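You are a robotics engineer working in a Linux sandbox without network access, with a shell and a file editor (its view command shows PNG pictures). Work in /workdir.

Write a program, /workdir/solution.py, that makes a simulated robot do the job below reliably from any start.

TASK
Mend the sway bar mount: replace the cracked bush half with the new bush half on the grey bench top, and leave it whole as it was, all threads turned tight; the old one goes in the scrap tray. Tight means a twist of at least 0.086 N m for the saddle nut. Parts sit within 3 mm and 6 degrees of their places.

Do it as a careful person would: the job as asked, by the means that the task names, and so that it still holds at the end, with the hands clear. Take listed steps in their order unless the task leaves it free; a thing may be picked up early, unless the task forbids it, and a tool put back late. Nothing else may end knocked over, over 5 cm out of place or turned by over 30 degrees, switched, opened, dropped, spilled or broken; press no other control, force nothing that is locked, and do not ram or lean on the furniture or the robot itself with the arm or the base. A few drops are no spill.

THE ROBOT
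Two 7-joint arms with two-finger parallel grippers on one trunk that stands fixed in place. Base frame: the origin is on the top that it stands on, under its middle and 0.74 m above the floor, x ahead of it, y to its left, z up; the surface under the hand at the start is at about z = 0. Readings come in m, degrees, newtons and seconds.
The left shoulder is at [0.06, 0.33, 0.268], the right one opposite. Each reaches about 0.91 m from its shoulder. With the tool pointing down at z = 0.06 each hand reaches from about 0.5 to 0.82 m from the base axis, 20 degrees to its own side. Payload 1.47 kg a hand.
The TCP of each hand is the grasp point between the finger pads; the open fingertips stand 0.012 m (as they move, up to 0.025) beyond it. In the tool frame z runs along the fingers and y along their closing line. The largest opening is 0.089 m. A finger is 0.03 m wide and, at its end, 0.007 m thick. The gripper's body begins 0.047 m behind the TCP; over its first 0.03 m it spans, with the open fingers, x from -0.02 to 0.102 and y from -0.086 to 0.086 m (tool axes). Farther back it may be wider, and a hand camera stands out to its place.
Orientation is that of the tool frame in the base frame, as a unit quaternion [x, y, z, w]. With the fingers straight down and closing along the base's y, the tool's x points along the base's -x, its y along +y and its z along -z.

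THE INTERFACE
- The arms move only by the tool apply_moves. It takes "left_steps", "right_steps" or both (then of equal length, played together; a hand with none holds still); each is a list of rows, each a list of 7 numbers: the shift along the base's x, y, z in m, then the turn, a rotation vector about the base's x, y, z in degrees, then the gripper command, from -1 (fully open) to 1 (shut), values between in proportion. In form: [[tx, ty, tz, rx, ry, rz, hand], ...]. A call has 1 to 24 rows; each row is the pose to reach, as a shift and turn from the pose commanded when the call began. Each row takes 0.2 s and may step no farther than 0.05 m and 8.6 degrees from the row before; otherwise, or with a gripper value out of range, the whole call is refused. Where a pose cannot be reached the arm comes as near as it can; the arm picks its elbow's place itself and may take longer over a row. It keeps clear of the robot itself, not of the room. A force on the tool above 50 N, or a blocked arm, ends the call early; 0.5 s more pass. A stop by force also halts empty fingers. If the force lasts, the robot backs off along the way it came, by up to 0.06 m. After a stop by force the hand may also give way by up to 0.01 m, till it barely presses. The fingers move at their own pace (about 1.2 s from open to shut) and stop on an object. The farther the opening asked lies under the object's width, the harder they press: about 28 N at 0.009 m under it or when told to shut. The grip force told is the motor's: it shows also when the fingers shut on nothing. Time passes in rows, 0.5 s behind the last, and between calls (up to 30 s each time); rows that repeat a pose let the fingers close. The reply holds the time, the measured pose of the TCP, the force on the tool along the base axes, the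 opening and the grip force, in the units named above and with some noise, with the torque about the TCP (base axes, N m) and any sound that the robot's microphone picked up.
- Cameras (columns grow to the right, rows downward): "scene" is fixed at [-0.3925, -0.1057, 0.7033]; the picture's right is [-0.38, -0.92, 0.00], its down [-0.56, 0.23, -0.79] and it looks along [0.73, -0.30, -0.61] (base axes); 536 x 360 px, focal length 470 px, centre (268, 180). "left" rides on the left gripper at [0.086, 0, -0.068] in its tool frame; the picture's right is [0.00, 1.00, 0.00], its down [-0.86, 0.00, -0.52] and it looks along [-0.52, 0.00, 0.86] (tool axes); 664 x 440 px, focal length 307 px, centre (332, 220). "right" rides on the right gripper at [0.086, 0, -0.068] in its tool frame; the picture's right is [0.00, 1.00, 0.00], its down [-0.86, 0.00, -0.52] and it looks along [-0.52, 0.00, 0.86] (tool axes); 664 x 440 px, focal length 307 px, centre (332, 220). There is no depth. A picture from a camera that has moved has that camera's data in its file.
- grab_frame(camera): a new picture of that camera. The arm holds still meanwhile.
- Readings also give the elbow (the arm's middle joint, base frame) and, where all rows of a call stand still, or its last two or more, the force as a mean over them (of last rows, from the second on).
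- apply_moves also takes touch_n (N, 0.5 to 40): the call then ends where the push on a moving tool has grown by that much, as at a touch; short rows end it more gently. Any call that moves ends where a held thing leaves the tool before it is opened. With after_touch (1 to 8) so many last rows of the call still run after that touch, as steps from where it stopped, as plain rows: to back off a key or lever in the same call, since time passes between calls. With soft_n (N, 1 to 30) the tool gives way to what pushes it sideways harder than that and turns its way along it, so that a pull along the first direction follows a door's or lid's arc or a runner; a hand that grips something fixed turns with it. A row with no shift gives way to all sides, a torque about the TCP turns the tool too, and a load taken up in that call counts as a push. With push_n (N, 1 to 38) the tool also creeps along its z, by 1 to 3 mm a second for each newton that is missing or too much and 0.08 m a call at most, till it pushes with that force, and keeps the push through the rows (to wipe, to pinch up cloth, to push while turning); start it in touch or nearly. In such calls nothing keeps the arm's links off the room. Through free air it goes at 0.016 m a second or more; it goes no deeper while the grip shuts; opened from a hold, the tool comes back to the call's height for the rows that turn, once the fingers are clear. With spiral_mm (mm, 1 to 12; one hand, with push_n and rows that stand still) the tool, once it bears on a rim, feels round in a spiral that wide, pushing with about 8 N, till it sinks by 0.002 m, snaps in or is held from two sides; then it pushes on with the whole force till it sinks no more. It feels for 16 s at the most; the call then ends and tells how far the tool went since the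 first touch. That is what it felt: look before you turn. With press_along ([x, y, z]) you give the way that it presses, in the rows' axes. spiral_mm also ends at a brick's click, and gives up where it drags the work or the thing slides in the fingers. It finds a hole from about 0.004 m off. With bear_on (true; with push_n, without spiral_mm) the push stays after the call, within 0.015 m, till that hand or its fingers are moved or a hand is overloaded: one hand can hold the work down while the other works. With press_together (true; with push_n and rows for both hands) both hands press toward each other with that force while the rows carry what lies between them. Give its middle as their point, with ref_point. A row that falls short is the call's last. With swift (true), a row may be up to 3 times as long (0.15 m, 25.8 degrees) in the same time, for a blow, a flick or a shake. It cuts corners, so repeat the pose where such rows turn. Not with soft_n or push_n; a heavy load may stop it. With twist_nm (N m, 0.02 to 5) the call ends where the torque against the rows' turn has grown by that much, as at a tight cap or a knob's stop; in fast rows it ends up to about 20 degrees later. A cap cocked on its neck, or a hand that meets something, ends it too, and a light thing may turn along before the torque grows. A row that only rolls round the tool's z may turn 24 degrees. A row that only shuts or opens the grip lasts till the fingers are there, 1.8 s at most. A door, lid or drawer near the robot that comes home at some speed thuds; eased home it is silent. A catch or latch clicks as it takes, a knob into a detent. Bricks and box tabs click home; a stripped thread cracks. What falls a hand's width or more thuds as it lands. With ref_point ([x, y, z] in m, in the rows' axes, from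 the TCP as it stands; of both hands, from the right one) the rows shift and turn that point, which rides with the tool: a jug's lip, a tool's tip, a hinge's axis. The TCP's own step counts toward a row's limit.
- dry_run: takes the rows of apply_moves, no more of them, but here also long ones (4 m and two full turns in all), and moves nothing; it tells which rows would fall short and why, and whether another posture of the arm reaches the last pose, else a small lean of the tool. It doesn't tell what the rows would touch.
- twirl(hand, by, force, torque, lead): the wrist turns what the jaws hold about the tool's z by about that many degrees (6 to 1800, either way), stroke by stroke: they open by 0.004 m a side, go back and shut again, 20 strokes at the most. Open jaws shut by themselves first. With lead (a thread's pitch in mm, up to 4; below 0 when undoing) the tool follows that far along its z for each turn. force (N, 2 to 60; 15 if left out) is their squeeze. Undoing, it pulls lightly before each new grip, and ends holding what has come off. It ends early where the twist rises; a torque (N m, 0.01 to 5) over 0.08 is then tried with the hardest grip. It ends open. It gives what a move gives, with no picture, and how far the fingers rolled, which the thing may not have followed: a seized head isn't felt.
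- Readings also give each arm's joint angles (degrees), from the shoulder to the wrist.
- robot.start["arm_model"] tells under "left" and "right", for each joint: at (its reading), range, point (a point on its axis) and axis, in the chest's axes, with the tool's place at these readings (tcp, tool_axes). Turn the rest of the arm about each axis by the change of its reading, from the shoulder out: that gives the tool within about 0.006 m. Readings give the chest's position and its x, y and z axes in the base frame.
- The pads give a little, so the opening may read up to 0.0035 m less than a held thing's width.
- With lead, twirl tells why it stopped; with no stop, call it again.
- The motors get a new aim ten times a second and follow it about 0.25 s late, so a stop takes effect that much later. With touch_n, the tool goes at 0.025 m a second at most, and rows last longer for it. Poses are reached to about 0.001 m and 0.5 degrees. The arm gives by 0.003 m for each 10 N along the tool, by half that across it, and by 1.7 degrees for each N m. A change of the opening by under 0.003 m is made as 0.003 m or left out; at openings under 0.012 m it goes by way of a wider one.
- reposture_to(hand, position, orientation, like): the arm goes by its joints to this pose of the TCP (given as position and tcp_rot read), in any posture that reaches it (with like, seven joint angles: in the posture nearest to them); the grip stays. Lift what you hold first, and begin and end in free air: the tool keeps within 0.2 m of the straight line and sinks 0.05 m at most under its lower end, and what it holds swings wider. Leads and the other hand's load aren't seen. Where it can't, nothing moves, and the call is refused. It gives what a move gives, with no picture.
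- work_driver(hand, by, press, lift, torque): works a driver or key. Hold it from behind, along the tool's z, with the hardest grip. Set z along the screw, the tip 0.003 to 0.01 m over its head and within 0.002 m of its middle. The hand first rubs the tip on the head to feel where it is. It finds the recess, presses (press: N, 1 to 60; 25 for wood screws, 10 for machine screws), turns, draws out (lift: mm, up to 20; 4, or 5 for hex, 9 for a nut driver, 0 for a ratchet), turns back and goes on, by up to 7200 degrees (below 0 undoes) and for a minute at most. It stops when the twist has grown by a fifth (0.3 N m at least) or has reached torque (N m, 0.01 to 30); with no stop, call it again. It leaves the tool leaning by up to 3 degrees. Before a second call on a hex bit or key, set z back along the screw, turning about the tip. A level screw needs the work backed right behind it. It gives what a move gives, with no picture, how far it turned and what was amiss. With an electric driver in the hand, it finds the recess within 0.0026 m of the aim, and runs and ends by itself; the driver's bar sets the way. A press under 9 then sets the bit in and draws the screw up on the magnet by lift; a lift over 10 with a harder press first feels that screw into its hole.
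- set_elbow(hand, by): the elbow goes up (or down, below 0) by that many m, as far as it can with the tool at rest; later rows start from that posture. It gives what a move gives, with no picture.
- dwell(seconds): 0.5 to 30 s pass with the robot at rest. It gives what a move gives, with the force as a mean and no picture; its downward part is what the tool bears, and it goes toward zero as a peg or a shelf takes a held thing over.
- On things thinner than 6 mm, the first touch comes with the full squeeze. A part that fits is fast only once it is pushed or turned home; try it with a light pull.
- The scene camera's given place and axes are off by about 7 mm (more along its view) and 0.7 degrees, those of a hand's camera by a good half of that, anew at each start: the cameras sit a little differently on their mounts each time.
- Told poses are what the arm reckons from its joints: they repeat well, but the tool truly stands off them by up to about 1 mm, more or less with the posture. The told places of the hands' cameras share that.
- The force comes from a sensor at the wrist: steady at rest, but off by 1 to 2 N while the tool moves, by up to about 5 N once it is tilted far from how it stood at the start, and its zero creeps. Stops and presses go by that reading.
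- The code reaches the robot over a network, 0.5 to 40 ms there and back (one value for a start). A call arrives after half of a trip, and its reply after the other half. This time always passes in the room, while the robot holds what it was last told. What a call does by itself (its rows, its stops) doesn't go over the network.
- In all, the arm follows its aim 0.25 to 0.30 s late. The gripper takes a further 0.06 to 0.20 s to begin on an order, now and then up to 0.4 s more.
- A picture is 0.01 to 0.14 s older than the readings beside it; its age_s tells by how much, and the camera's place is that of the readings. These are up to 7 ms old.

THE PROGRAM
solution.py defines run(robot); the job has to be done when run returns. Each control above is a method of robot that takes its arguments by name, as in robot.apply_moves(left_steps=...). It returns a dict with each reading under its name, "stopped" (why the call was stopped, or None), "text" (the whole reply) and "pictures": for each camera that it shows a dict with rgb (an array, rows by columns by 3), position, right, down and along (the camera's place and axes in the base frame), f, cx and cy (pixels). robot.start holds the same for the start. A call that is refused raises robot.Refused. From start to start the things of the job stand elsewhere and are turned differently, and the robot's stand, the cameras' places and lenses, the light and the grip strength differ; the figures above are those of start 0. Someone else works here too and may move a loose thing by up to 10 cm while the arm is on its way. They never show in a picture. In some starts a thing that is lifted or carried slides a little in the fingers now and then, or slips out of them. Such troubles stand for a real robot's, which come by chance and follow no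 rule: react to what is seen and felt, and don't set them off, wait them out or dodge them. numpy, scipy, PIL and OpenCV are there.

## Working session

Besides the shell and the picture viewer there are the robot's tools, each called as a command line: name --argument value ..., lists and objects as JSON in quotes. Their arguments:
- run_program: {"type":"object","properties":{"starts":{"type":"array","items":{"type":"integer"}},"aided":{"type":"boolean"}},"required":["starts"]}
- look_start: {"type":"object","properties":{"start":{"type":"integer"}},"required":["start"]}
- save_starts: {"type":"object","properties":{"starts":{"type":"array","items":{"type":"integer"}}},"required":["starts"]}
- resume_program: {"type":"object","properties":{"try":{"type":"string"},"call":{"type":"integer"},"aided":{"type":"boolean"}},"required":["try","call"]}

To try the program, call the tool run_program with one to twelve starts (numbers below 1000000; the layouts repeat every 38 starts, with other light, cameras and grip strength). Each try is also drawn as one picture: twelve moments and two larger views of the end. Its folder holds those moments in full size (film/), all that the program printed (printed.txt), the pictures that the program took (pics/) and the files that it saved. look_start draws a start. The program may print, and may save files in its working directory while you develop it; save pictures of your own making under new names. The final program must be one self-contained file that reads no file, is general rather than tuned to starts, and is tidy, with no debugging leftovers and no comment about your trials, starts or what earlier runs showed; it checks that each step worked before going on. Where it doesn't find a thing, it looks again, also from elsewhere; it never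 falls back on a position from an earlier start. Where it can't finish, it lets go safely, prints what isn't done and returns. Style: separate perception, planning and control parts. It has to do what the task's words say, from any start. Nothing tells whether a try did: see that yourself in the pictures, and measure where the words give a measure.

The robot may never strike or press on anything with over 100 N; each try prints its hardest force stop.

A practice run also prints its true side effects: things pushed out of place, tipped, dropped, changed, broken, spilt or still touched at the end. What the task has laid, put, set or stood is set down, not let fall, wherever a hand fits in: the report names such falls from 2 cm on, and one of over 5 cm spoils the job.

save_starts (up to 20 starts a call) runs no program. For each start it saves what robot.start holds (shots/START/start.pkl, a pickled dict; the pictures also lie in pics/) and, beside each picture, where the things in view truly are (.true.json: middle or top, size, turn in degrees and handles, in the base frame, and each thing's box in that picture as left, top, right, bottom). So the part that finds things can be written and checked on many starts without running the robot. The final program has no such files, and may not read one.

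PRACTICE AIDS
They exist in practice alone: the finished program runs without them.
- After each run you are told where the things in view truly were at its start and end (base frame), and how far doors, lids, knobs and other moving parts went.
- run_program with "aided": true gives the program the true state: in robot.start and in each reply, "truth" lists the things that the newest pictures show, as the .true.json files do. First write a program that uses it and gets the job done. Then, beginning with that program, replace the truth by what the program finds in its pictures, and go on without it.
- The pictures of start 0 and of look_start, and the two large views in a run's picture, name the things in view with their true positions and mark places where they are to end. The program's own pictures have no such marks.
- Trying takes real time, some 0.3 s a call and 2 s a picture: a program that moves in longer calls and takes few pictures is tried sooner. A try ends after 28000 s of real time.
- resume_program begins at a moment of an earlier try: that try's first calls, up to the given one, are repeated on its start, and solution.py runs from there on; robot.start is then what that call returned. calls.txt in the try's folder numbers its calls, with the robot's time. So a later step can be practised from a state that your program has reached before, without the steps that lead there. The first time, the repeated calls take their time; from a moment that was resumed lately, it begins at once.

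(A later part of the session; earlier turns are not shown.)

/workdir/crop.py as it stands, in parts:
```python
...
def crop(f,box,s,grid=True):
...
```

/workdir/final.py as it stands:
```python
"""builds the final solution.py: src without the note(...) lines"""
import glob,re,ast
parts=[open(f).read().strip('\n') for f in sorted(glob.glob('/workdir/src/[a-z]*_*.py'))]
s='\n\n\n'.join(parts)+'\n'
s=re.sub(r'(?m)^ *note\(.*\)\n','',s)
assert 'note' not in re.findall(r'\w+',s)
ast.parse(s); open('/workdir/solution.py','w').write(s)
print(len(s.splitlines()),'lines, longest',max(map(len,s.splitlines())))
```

```bash
cd /workdir && python3 final.py && python3 /tmp/unused.py && diff final_066.py solution.py; cp solution.py final_068.py; grep -c -w note solution.py; tail -n 16 solution.py
```

```text
2228 lines, longest 120
["                print(f'Setback: {mishap}.')", "        print(f'The {name} is tight at {twist:.2f} N m.')", "            print(f'Stopped: {trouble}. Not done: ' + '; '.join(words for words, _ in steps[index:]) + '.')", "    print('The mount is mended.')"]
[]
1929a1930
>                 print(f'Setback: {mishap}.')
2171c2172
<         """Takes a new grip at a pose and turns the nut on in small steps. Tells whether it has come tight."""
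---
>         """Takes a new grip at a pose and turns the nut on in small steps. Gives the twist that it has borne."""
2178c2179
<         return min(twists[-2:]) >= TIGHTEN_TO
---
>         return min(twists[-2:])
2192c2193
<         tight = self.tighten(rolled(self.arm.aim, 60 * stroke_is_spent))
---
>         twist = self.tighten(rolled(self.arm.aim, 60 * stroke_is_spent))
2195c2196
<         if not tight or not scene.is_seated(name):
---
>         if twist < TIGHTEN_TO or not scene.is_seated(name):
2197a2199
>         print(f'The {name} is tight at {twist:.2f} N m.')
0
        for name in ['clamp', 'bar'] + NUTS:
            if not (scene.check(name, pictures) and scene.is_seated(name)):
                raise Trouble(f'the {name} is not seen in its place')


def run(robot):
    job = Job(robot)
    steps = job.steps()
    for index, (words, step) in enumerate(steps):
        try:
            job.attempt(step)
        except Exception as trouble:
            job.hand.stand_down()
            print(f'Stopped: {trouble}. Not done: ' + '; '.join(words for words, _ in steps[index:]) + '.')
            return
    print('The mount is mended.')
```

run_program --starts '[124,125,126,127,128,129,130,131,132,133,134,135]' --aided false

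```text
start 124: the program ran to its end; ended at 796 s after 419 calls; force stops 0; side effects: none; picture: runs/068_start124/film.png
truly, at the start (base frame, m): bush half middle [0.256, -0.373, 0.014], turned -52.0 degrees; bar stub middle [0.177, -0.219, 0.048], turned -45.0 degrees; bush half middle [0.177, -0.219, 0.063], turned -45.0 degrees; saddle clamp middle [0.177, -0.219, 0.066], turned -45.0 degrees; saddle nut middle [0.13, -0.173, 0.061], turned -45.0 degrees; saddle nut middle [0.223, -0.266, 0.061], turned -45.0 degrees; cracked bush half middle [0.177, -0.219, 0.034], turned -45.0 degrees; tray top [0.427, -0.452, 0.004], turned -23.0 degrees; scrap tray middle [0.427, -0.452, 0.015], turned -23.0 degrees; leaflet middle [0.288, 0.0, 0.133], turned -57.0 degrees
truly, at the end (base frame, m): bush half middle [0.176, -0.22, 0.034], turned 135.0 degrees; bar stub middle [0.177, -0.219, 0.048], turned -45.0 degrees; bush half middle [0.178, -0.219, 0.062], turned -45.0 degrees; saddle clamp middle [0.178, -0.219, 0.066], turned -45.0 degrees; saddle nut middle [0.13, -0.173, 0.061], turned 40.0 degrees; saddle nut middle [0.223, -0.266, 0.061], turned -81.0 degrees; cracked bush half middle [0.425, -0.449, 0.018], turned -80.0 degrees; tray top [0.427, -0.452, 0.004], turned -22.0 degrees; leaflet middle [0.288, 0.0, 0.133], turned -57.0 degrees; scrap tray middle [0.427, -0.452, 0.015], turned -22.0 degrees
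Setback: the fingers did not close on the upper half as they should.
Setback: the clamp left the fingers.
The first nut is tight at 0.19 N m.
The second nut is tight at 0.27 N m.
The mount is mended.

start 125: the program ran to its end; ended at 725 s after 376 calls; force stops 0; side effects: none; picture: runs/068_start125/film.png
truly, at the start (base frame, m): bush half middle [0.263, -0.445, 0.014], turned 1.0 degrees; bar stub middle [0.212, -0.255, 0.048], turned -45.0 degrees; bush half middle [0.212, -0.255, 0.063], turned -45.0 degrees; saddle clamp middle [0.212, -0.255, 0.066], turned -45.0 degrees; saddle nut middle [0.165, -0.208, 0.061], turned -45.0 degrees; saddle nut middle [0.259, -0.301, 0.061], turned -45.0 degrees; cracked bush half middle [0.212, -0.255, 0.034], turned -45.0 degrees; tray top [0.406, -0.392, 0.004], turned -52.0 degrees; leaflet middle [0.357, 0.012, 0.133], turned -39.0 degrees; scrap tray middle [0.406, -0.392, 0.015], turned -52.0 degrees
truly, at the end (base frame, m): bush half middle [0.212, -0.255, 0.032], turned 135.0 degrees; bar stub middle [0.211, -0.255, 0.047], turned -45.0 degrees; bush half middle [0.212, -0.255, 0.061], turned -45.0 degrees; saddle clamp middle [0.212, -0.254, 0.066], turned -45.0 degrees; saddle nut middle [0.165, -0.208, 0.061], turned 106.0 degrees; saddle nut middle [0.259, -0.301, 0.061], turned -83.0 degrees; cracked bush half middle [0.406, -0.391, 0.018], turned -79.0 degrees; tray top [0.406, -0.392, 0.004], turned -52.0 degrees; scrap tray middle [0.406, -0.392, 0.015], turned -52.0 degrees; leaflet middle [0.357, 0.012, 0.133], turned -39.0 degrees
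The first nut is tight at 0.19 N m.
The second nut is tight at 0.20 N m.
The mount is mended.

start 126: the program ran to its end; ended at 851 s after 488 calls; force stops 0; side effects: none; picture: runs/068_start126/film.png
truly, at the start (base frame, m): bush half middle [0.015, -0.206, 0.014], turned 133.0 degrees; bar stub middle [0.17, 0.07, 0.048], turned -90.0 degrees; bush half middle [0.17, 0.07, 0.063], turned -90.0 degrees; saddle clamp middle [0.17, 0.07, 0.066], turned -90.0 degrees; saddle nut middle [0.17, 0.136, 0.061], turned -90.0 degrees; saddle nut middle [0.17, 0.004, 0.061], turned -90.0 degrees; tray top [0.185, -0.115, 0.004], turned -174.0 degrees; leaflet middle [0.502, 0.159, 0.133], turned -89.0 degrees; scrap tray middle [0.185, -0.115, 0.015], turned -174.0 degrees
truly, at the end (base frame, m): bush half middle [0.171, 0.07, 0.034], turned 90.0 degrees; bar stub middle [0.171, 0.07, 0.047], turned -90.0 degrees; bush half middle [0.171, 0.069, 0.061], turned -90.0 degrees; saddle clamp middle [0.171, 0.069, 0.066], turned -90.0 degrees; saddle nut middle [0.17, 0.136, 0.061], turned -60.0 degrees; saddle nut middle [0.17, 0.004, 0.061], turned 159.0 degrees; cracked bush half middle [0.185, -0.113, 0.018], turned -120.0 degrees; tray top [0.185, -0.115, 0.004], turned -174.0 degrees; scrap tray middle [0.185, -0.115, 0.015], turned -174.0 degrees; leaflet middle [0.502, 0.159, 0.133], turned -89.0 degrees
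The first nut is tight at 0.19 N m.
The second nut is tight at 0.17 N m.
The mount is mended.

start 127: the program ran to its end; ended at 739 s after 382 calls; force stops 0; side effects: none; picture: runs/068_start127/film.png
truly, at the start (base frame, m): bush half middle [0.255, -0.464, 0.014], turned -163.0 degrees; bar stub middle [0.212, -0.255, 0.048], turned -45.0 degrees; bush half middle [0.212, -0.255, 0.063], turned -45.0 degrees; saddle clamp middle [0.212, -0.255, 0.066], turned -45.0 degrees; saddle nut middle [0.165, -0.208, 0.061], turned -45.0 degrees; saddle nut middle [0.259, -0.301, 0.061], turned -45.0 degrees; cracked bush half middle [0.212, -0.255, 0.034], turned -45.0 degrees; tray top [0.369, -0.541, 0.004], turned -127.0 degrees; leaflet middle [0.347, -0.081, 0.133], turned -45.0 degrees; scrap tray middle [0.369, -0.541, 0.015], turned -127.0 degrees
truly, at the end (base frame, m): bush half middle [0.212, -0.254, 0.034], turned -45.0 degrees; bar stub middle [0.212, -0.255, 0.047], turned -45.0 degrees; bush half middle [0.213, -0.255, 0.062], turned -45.0 degrees; saddle clamp middle [0.213, -0.255, 0.066], turned -45.0 degrees; saddle nut middle [0.165, -0.208, 0.061], turned 45.0 degrees; saddle nut middle [0.259, -0.301, 0.061], turned -80.0 degrees; cracked bush half middle [0.367, -0.54, 0.018], turned -100.0 degrees; tray top [0.369, -0.541, 0.004], turned -127.0 degrees; leaflet middle [0.347, -0.081, 0.133], turned -45.0 degrees; scrap tray middle [0.369, -0.541, 0.015], turned -127.0 degrees
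The first nut is tight at 0.22 N m.
The second nut is tight at 0.21 N m.
The mount is mended.

start 128: the program ran to its end; ended at 756 s after 395 calls; force stops 0; side effects: none; picture: runs/068_start128/film.png
truly, at the start (base frame, m): bush half middle [0.331, -0.352, 0.014], turned -88.0 degrees; bar stub middle [0.212, -0.255, 0.048], turned -45.0 degrees; bush half middle [0.212, -0.255, 0.063], turned -45.0 degrees; saddle clamp middle [0.212, -0.255, 0.066], turned -45.0 degrees; saddle nut middle [0.165, -0.208, 0.061], turned -45.0 degrees; saddle nut middle [0.259, -0.301, 0.061], turned -45.0 degrees; cracked bush half middle [0.212, -0.255, 0.034], turned -45.0 degrees; tray top [0.474, -0.511, 0.004], turned -29.0 degrees; leaflet middle [0.392, -0.046, 0.133], turned -41.0 degrees; scrap tray middle [0.474, -0.511, 0.015], turned -29.0 degrees
truly, at the end (base frame, m): bush half middle [0.213, -0.254, 0.034], turned -45.0 degrees; bar stub middle [0.213, -0.254, 0.047], turned -45.0 degrees; bush half middle [0.213, -0.254, 0.061], turned -45.0 degrees; saddle clamp middle [0.213, -0.254, 0.066], turned -45.0 degrees; saddle nut middle [0.165, -0.208, 0.061], turned 102.0 degrees; saddle nut middle [0.259, -0.301, 0.061], turned -78.0 degrees; cracked bush half middle [0.472, -0.51, 0.018], turned -80.0 degrees; tray top [0.474, -0.511, 0.004], turned -29.0 degrees; leaflet middle [0.392, -0.046, 0.133], turned -41.0 degrees; scrap tray middle [0.474, -0.511, 0.015], turned -29.0 degrees
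Setback: the bar left the fingers.
The first nut is tight at 0.27 N m.
The second nut is tight at 0.20 N m.
The mount is mended.

start 129: the program ran to its end; ended at 781 s after 400 calls; force stops 0; side effects: none; picture: runs/068_start129/film.png
truly, at the start (base frame, m): bush half middle [0.193, -0.396, 0.014], turned 58.0 degrees; bar stub middle [0.212, -0.255, 0.048], turned -45.0 degrees; bush half middle [0.212, -0.255, 0.063], turned -45.0 degrees; saddle clamp middle [0.212, -0.255, 0.066], turned -45.0 degrees; saddle nut middle [0.165, -0.208, 0.061], turned -45.0 degrees; saddle nut middle [0.259, -0.301, 0.061], turned -45.0 degrees; cracked bush half middle [0.212, -0.255, 0.034], turned -45.0 degrees; tray top [0.376, -0.437, 0.004], turned -61.0 degrees; leaflet middle [0.344, -0.101, 0.133], turned -51.0 degrees; scrap tray middle [0.376, -0.437, 0.015], turned -61.0 degrees
truly, at the end (base frame, m): bush half middle [0.212, -0.255, 0.032], turned 135.0 degrees; bar stub middle [0.212, -0.255, 0.047], turned -45.0 degrees; bush half middle [0.213, -0.254, 0.061], turned -45.0 degrees; saddle clamp middle [0.213, -0.254, 0.066], turned -45.0 degrees; saddle nut middle [0.165, -0.208, 0.061], turned 45.0 degrees; saddle nut middle [0.259, -0.301, 0.061], turned -76.0 degrees; cracked bush half middle [0.374, -0.436, 0.018], turned -80.0 degrees; tray top [0.376, -0.437, 0.004], turned -61.0 degrees; leaflet middle [0.344, -0.101, 0.133], turned -51.0 degrees; scrap tray middle [0.376, -0.437, 0.015], turned -61.0 degrees
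The first nut is tight at 0.23 N m.
The second nut is tight at 0.20 N m.
The mount is mended.

start 130: the program ran to its end; ended at 743 s after 392 calls; force stops 0; side effects: none; picture: runs/068_start130/film.png
truly, at the start (base frame, m): bush half middle [0.248, -0.517, 0.014], turned -33.0 degrees; bar stub middle [0.212, -0.255, 0.048], turned -45.0 degrees; bush half middle [0.212, -0.255, 0.063], turned -45.0 degrees; saddle clamp middle [0.212, -0.255, 0.066], turned -45.0 degrees; saddle nut middle [0.165, -0.208, 0.061], turned -45.0 degrees; saddle nut middle [0.259, -0.301, 0.061], turned -45.0 degrees; cracked bush half middle [0.212, -0.255, 0.034], turned -45.0 degrees; tray top [0.418, -0.402, 0.004], turned -51.0 degrees; leaflet middle [0.47, -0.121, 0.133], turned -55.0 degrees; scrap tray middle [0.418, -0.402, 0.015], turned -51.0 degrees
truly, at the end (base frame, m): bush half middle [0.211, -0.255, 0.033], turned 135.0 degrees; bar stub middle [0.213, -0.254, 0.047], turned -45.0 degrees; bush half middle [0.213, -0.254, 0.061], turned -45.0 degrees; saddle clamp middle [0.213, -0.254, 0.066], turned -45.0 degrees; saddle nut middle [0.165, -0.208, 0.061], turned 43.0 degrees; saddle nut middle [0.259, -0.301, 0.061], turned -78.0 degrees; cracked bush half middle [0.416, -0.4, 0.018], turned -80.0 degrees; tray top [0.418, -0.402, 0.004], turned -51.0 degrees; leaflet middle [0.47, -0.121, 0.133], turned -55.0 degrees; scrap tray middle [0.418, -0.402, 0.015], turned -51.0 degrees
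The first nut is tight at 0.26 N m.
The second nut is tight at 0.20 N m.
The mount is mended.

start 131: the program ran to its end; ended at 740 s after 373 calls; force stops 0; side effects: none; picture: runs/068_start131/film.png
truly, at the start (base frame, m): bush half middle [0.321, -0.194, 0.014], turned 60.0 degrees; bar stub middle [0.212, -0.255, 0.048], turned -45.0 degrees; bush half middle [0.212, -0.255, 0.063], turned -45.0 degrees; saddle clamp middle [0.212, -0.255, 0.066], turned -45.0 degrees; saddle nut middle [0.165, -0.208, 0.061], turned -45.0 degrees; saddle nut middle [0.259, -0.301, 0.061], turned -45.0 degrees; cracked bush half middle [0.212, -0.255, 0.034], turned -45.0 degrees; tray top [0.374, -0.507, 0.004], turned -79.0 degrees; leaflet middle [0.513, -0.126, 0.133], turned -49.0 degrees; scrap tray middle [0.374, -0.507, 0.015], turned -79.0 degrees
truly, at the end (base frame, m): bush half middle [0.212, -0.255, 0.034], turned 135.0 degrees; bar stub middle [0.212, -0.254, 0.048], turned -45.0 degrees; bush half middle [0.213, -0.255, 0.062], turned -45.0 degrees; saddle clamp middle [0.213, -0.255, 0.066], turned -45.0 degrees; saddle nut middle [0.165, -0.208, 0.061], turned 44.0 degrees; saddle nut middle [0.259, -0.301, 0.061], turned -45.0 degrees; cracked bush half middle [0.374, -0.505, 0.018], turned -80.0 degrees; tray top [0.375, -0.508, 0.004], turned -79.0 degrees; leaflet middle [0.513, -0.126, 0.133], turned -49.0 degrees; scrap tray middle [0.375, -0.508, 0.015], turned -79.0 degrees
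The first nut is tight at 0.19 N m.
The second nut is tight at 0.20 N m.
The mount is mended.

start 132: the program ran to its end; ended at 749 s after 388 calls; force stops 0; side effects: none; picture: runs/068_start132/film.png
truly, at the start (base frame, m): bush half middle [0.215, -0.419, 0.014], turned 147.0 degrees; bar stub middle [0.212, -0.255, 0.048], turned -45.0 degrees; bush half middle [0.212, -0.255, 0.063], turned -45.0 degrees; saddle clamp middle [0.212, -0.255, 0.066], turned -45.0 degrees; saddle nut middle [0.165, -0.208, 0.061], turned -45.0 degrees; saddle nut middle [0.259, -0.301, 0.061], turned -45.0 degrees; cracked bush half middle [0.212, -0.255, 0.034], turned -45.0 degrees; tray top [0.412, -0.37, 0.004], turned -36.0 degrees; leaflet middle [0.401, -0.039, 0.133], turned -34.0 degrees; scrap tray middle [0.412, -0.37, 0.015], turned -36.0 degrees
truly, at the end (base frame, m): bush half middle [0.213, -0.254, 0.034], turned -45.0 degrees; bar stub middle [0.212, -0.255, 0.047], turned -45.0 degrees; bush half middle [0.213, -0.255, 0.062], turned -45.0 degrees; saddle clamp middle [0.213, -0.255, 0.066], turned -45.0 degrees; saddle nut middle [0.165, -0.208, 0.061], turned 104.0 degrees; saddle nut middle [0.259, -0.301, 0.061], turned -77.0 degrees; cracked bush half middle [0.412, -0.37, 0.018], turned -60.0 degrees; tray top [0.413, -0.37, 0.004], turned -36.0 degrees; leaflet middle [0.401, -0.039, 0.133], turned -34.0 degrees; scrap tray middle [0.413, -0.37, 0.015], turned -36.0 degrees
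The first nut is tight at 0.22 N m.
The second nut is tight at 0.19 N m.
The mount is mended.

start 133: the program ran to its end; ended at 810 s after 434 calls; force stops 0; side effects: none; picture: runs/068_start133/film.png
truly, at the start (base frame, m): bush half middle [0.186, -0.448, 0.014], turned 111.0 degrees; bar stub middle [0.212, -0.255, 0.048], turned -45.0 degrees; bush half middle [0.212, -0.255, 0.063], turned -45.0 degrees; saddle clamp middle [0.212, -0.255, 0.066], turned -45.0 degrees; saddle nut middle [0.165, -0.208, 0.061], turned -45.0 degrees; saddle nut middle [0.259, -0.301, 0.061], turned -45.0 degrees; cracked bush half middle [0.212, -0.255, 0.034], turned -45.0 degrees; tray top [0.444, -0.538, 0.004], turned -56.0 degrees; leaflet middle [0.465, -0.045, 0.133], turned -41.0 degrees; scrap tray middle [0.444, -0.538, 0.015], turned -56.0 degrees
truly, at the end (base frame, m): bush half middle [0.212, -0.255, 0.034], turned -45.0 degrees; bar stub middle [0.213, -0.254, 0.047], turned -45.0 degrees; bush half middle [0.213, -0.254, 0.062], turned 135.0 degrees; saddle clamp middle [0.213, -0.255, 0.066], turned -45.0 degrees; saddle nut middle [0.165, -0.208, 0.061], turned 45.0 degrees; saddle nut middle [0.259, -0.301, 0.061], turned -77.0 degrees; cracked bush half middle [0.443, -0.536, 0.018], turned -80.0 degrees; tray top [0.444, -0.538, 0.004], turned -56.0 degrees; leaflet middle [0.465, -0.045, 0.133], turned -41.0 degrees; scrap tray middle [0.444, -0.538, 0.015], turned -56.0 degrees
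Setback: the upper half does not sit right.
The first nut is tight at 0.18 N m.
The second nut is tight at 0.21 N m.
The mount is mended.

start 134: the program ran to its end; ended at 823 s after 494 calls; force stops 0; side effects: none; picture: runs/068_start134/film.png
truly, at the start (base frame, m): bush half middle [0.018, -0.182, 0.014], turned -31.0 degrees; bar stub middle [0.17, -0.03, 0.048], turned -90.0 degrees; bush half middle [0.17, -0.03, 0.063], turned -90.0 degrees; saddle clamp middle [0.17, -0.03, 0.066], turned -90.0 degrees; saddle nut middle [0.17, 0.036, 0.061], turned -90.0 degrees; saddle nut middle [0.17, -0.096, 0.061], turned -90.0 degrees; cracked bush half middle [0.17, -0.03, 0.034], turned -90.0 degrees; tray top [0.256, -0.291, 0.004], turned -95.0 degrees; leaflet middle [0.492, -0.118, 0.133], turned -95.0 degrees; scrap tray middle [0.256, -0.291, 0.015], turned -95.0 degrees
truly, at the end (base frame, m): bush half middle [0.171, -0.03, 0.032], turned -90.0 degrees; bar stub middle [0.17, -0.03, 0.047], turned -90.0 degrees; bush half middle [0.17, -0.03, 0.061], turned -90.0 degrees; saddle clamp middle [0.171, -0.03, 0.066], turned -90.0 degrees; saddle nut middle [0.17, 0.036, 0.061], turned -121.0 degrees; saddle nut middle [0.17, -0.096, 0.061], turned -124.0 degrees; cracked bush half middle [0.256, -0.292, 0.018], turned -160.0 degrees; tray top [0.256, -0.291, 0.004], turned -96.0 degrees; scrap tray middle [0.256, -0.291, 0.015], turned -96.0 degrees; leaflet middle [0.492, -0.118, 0.133], turned -95.0 degrees
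The first nut is tight at 0.19 N m.
The second nut is tight at 0.23 N m.
The mount is mended.

start 135: the program ran to its end; ended at 722 s after 379 calls; force stops 0; side effects: none; picture: runs/068_start135/film.png
truly, at the start (base frame, m): bush half middle [0.296, -0.508, 0.014], turned 20.0 degrees; bar stub middle [0.212, -0.255, 0.048], turned -45.0 degrees; bush half middle [0.212, -0.255, 0.063], turned -45.0 degrees; saddle clamp middle [0.212, -0.255, 0.066], turned -45.0 degrees; saddle nut middle [0.165, -0.208, 0.061], turned -45.0 degrees; saddle nut middle [0.259, -0.301, 0.061], turned -45.0 degrees; cracked bush half middle [0.212, -0.255, 0.034], turned -45.0 degrees; tray top [0.559, -0.367, 0.004], turned -26.0 degrees; leaflet middle [0.329, -0.024, 0.133], turned -60.0 degrees; scrap tray middle [0.559, -0.367, 0.015], turned -26.0 degrees
truly, at the end (base frame, m): bush half middle [0.212, -0.255, 0.033], turned 135.0 degrees; bar stub middle [0.212, -0.255, 0.048], turned -45.0 degrees; bush half middle [0.212, -0.255, 0.062], turned -45.0 degrees; saddle clamp middle [0.213, -0.255, 0.066], turned -45.0 degrees; saddle nut middle [0.165, -0.208, 0.061], turned 99.0 degrees; saddle nut middle [0.259, -0.301, 0.061], turned -17.0 degrees; cracked bush half middle [0.56, -0.368, 0.018], turned -60.0 degrees; tray top [0.559, -0.367, 0.004], turned -26.0 degrees; leaflet middle [0.329, -0.024, 0.133], turned -60.0 degrees; scrap tray middle [0.559, -0.367, 0.015], turned -26.0 degrees
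The first nut is tight at 0.21 N m.
The second nut is tight at 0.17 N m.
The mount is mended.
```

```bash
cd /workdir && python3 - <<'E'
import glob
from PIL import Image,ImageDraw
ds=sorted(glob.glob('runs/068_start*'))
W,H=400,265
M=Image.new('RGB',(4*W,3*H))
for k,d in enumerate(ds):
    im=Image.open(sorted(glob.glob(d+'/pics/*right.png'))[-1]).convert('RGB').crop((32,0,632,398)).resize((W,H))
    ImageDraw.Draw(im).text((4,4),d.split('start')[-1],fill=(255,255,0))
    M.paste(im,((k%4)*W,(k//4)*H))
M.save('/tmp/ends068.png')
E
cmp solution.py runs/068_start135/solution.py && echo same file as tried
```

```text
same file as tried
```

View /tmp/ends068.png

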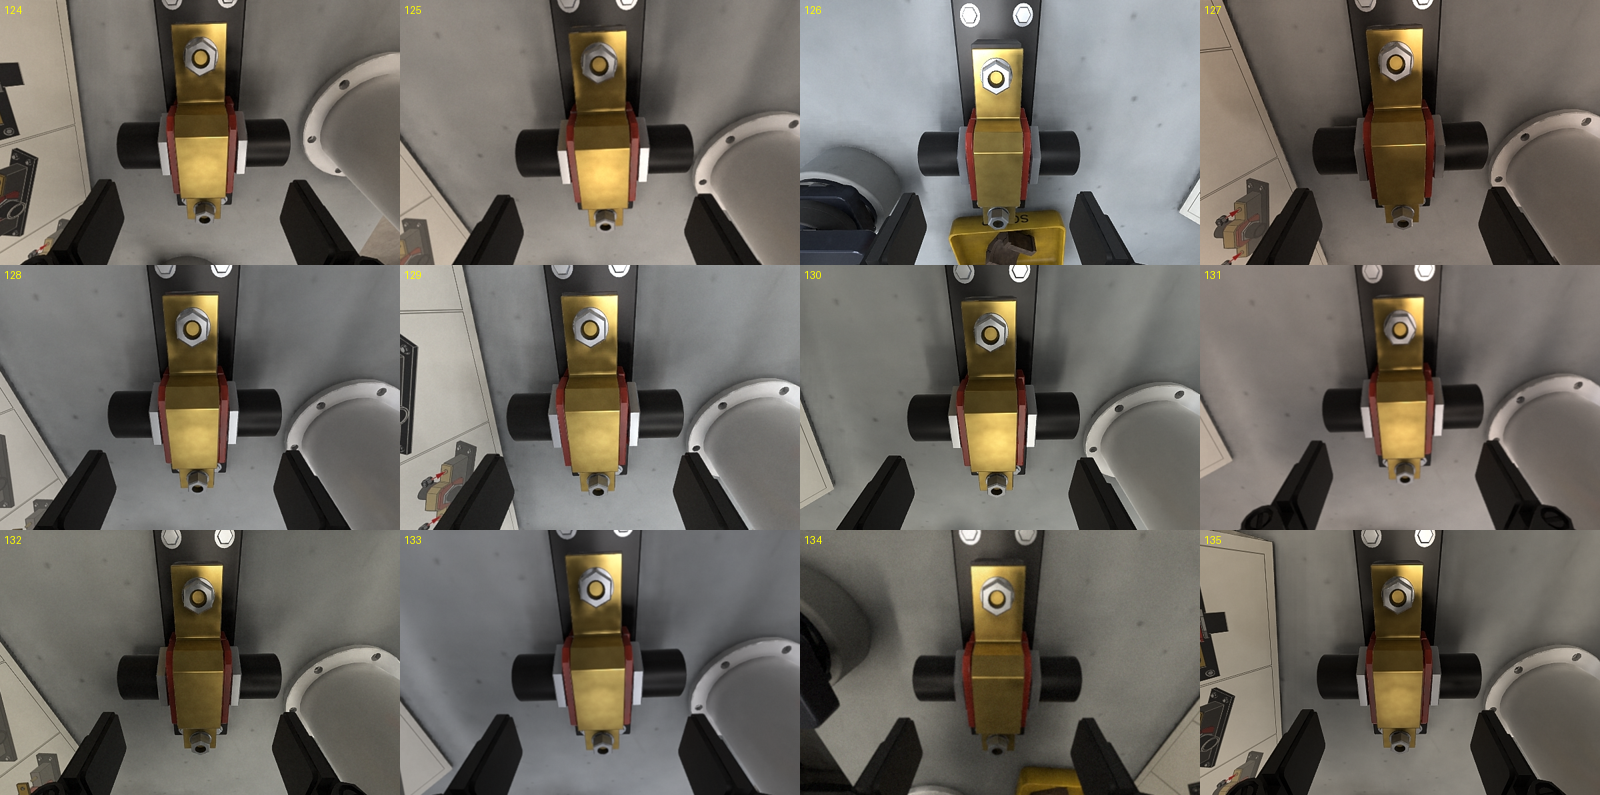

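View /workdir/runs/068_start124/film.png

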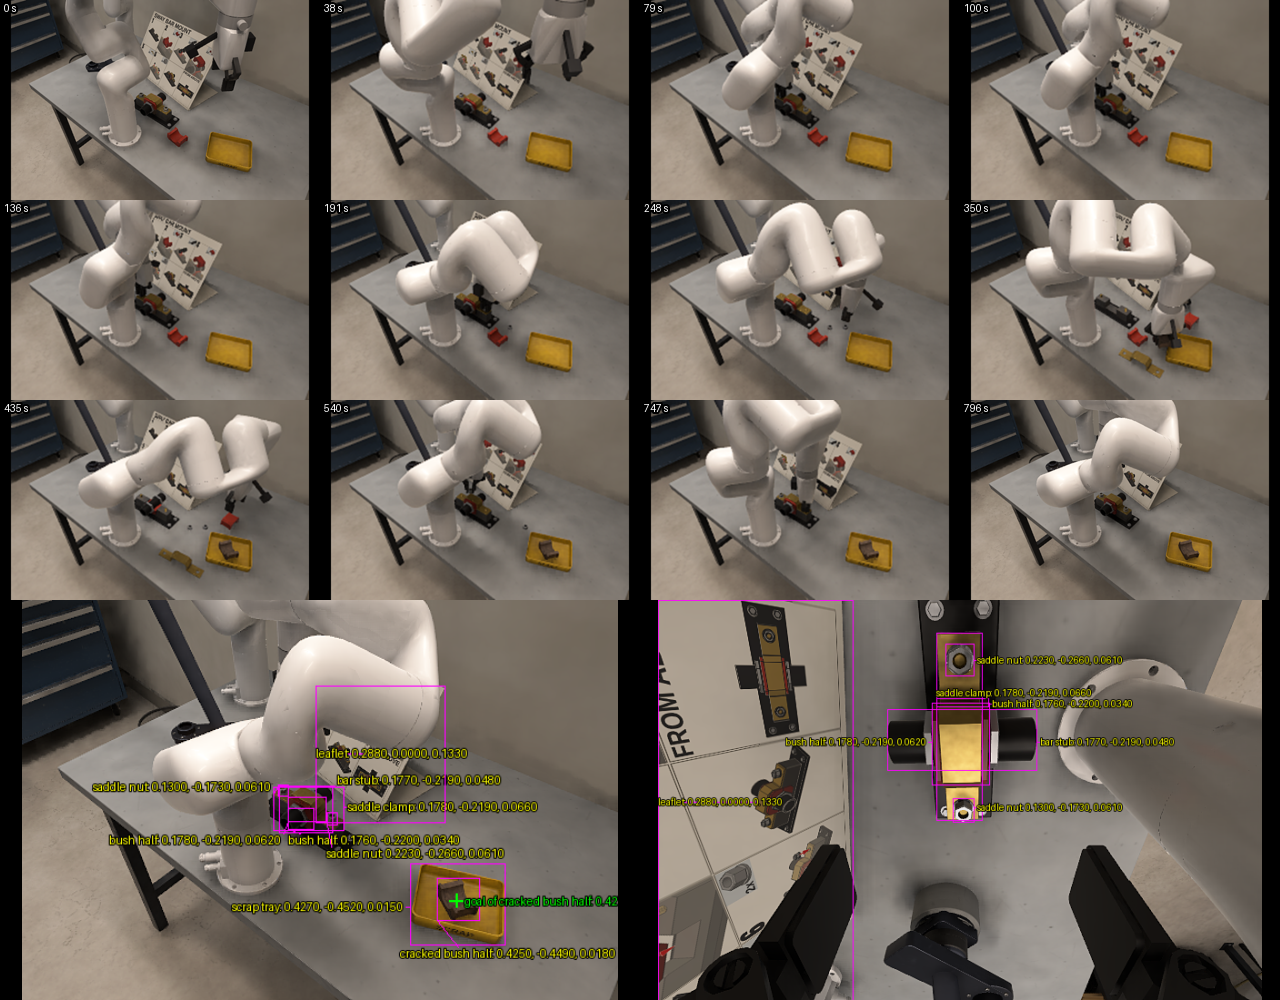

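View /workdir/runs/068_start133/film.png

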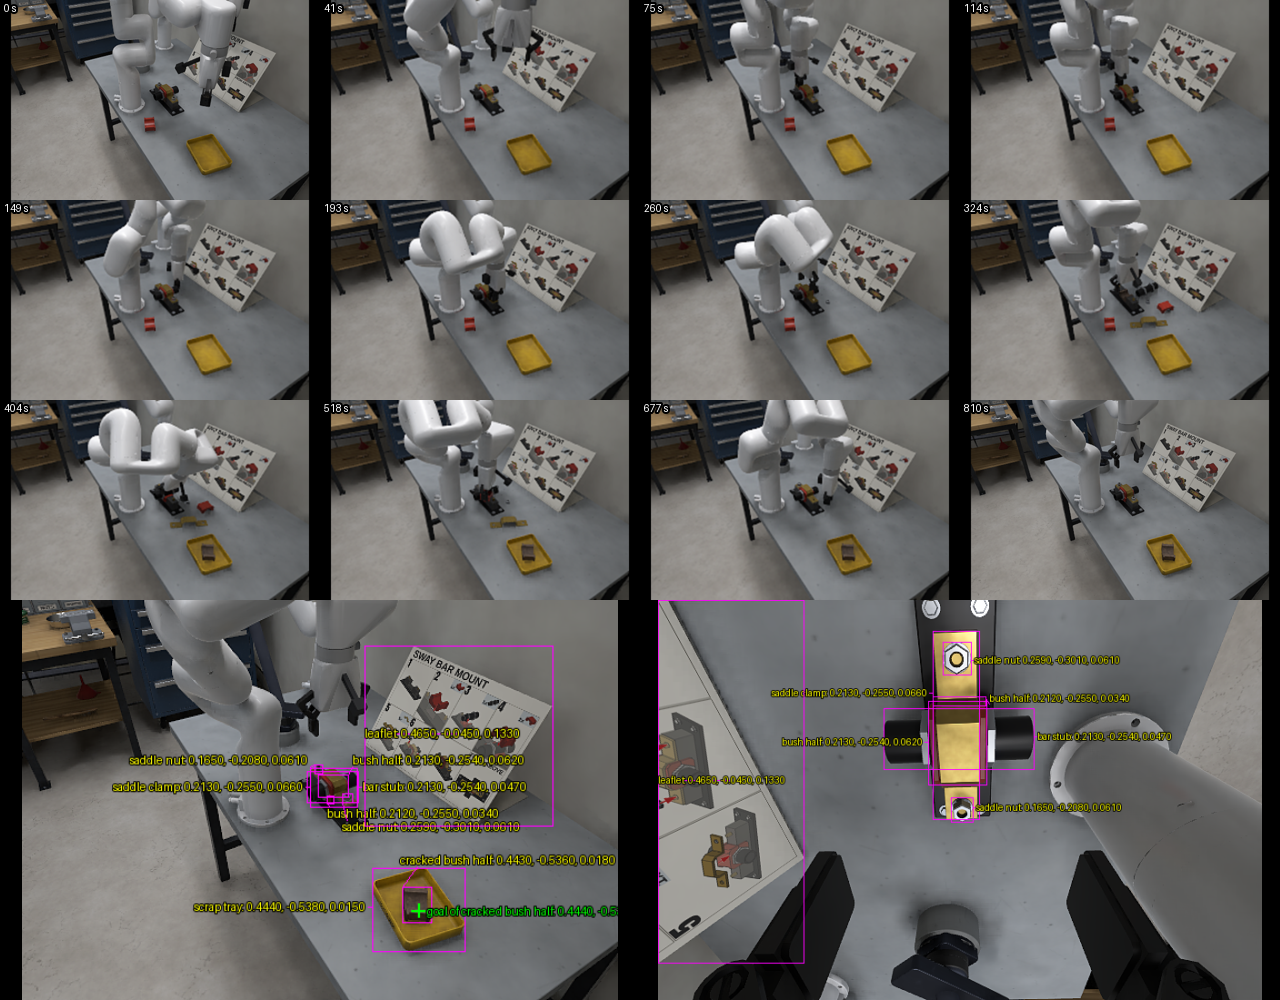

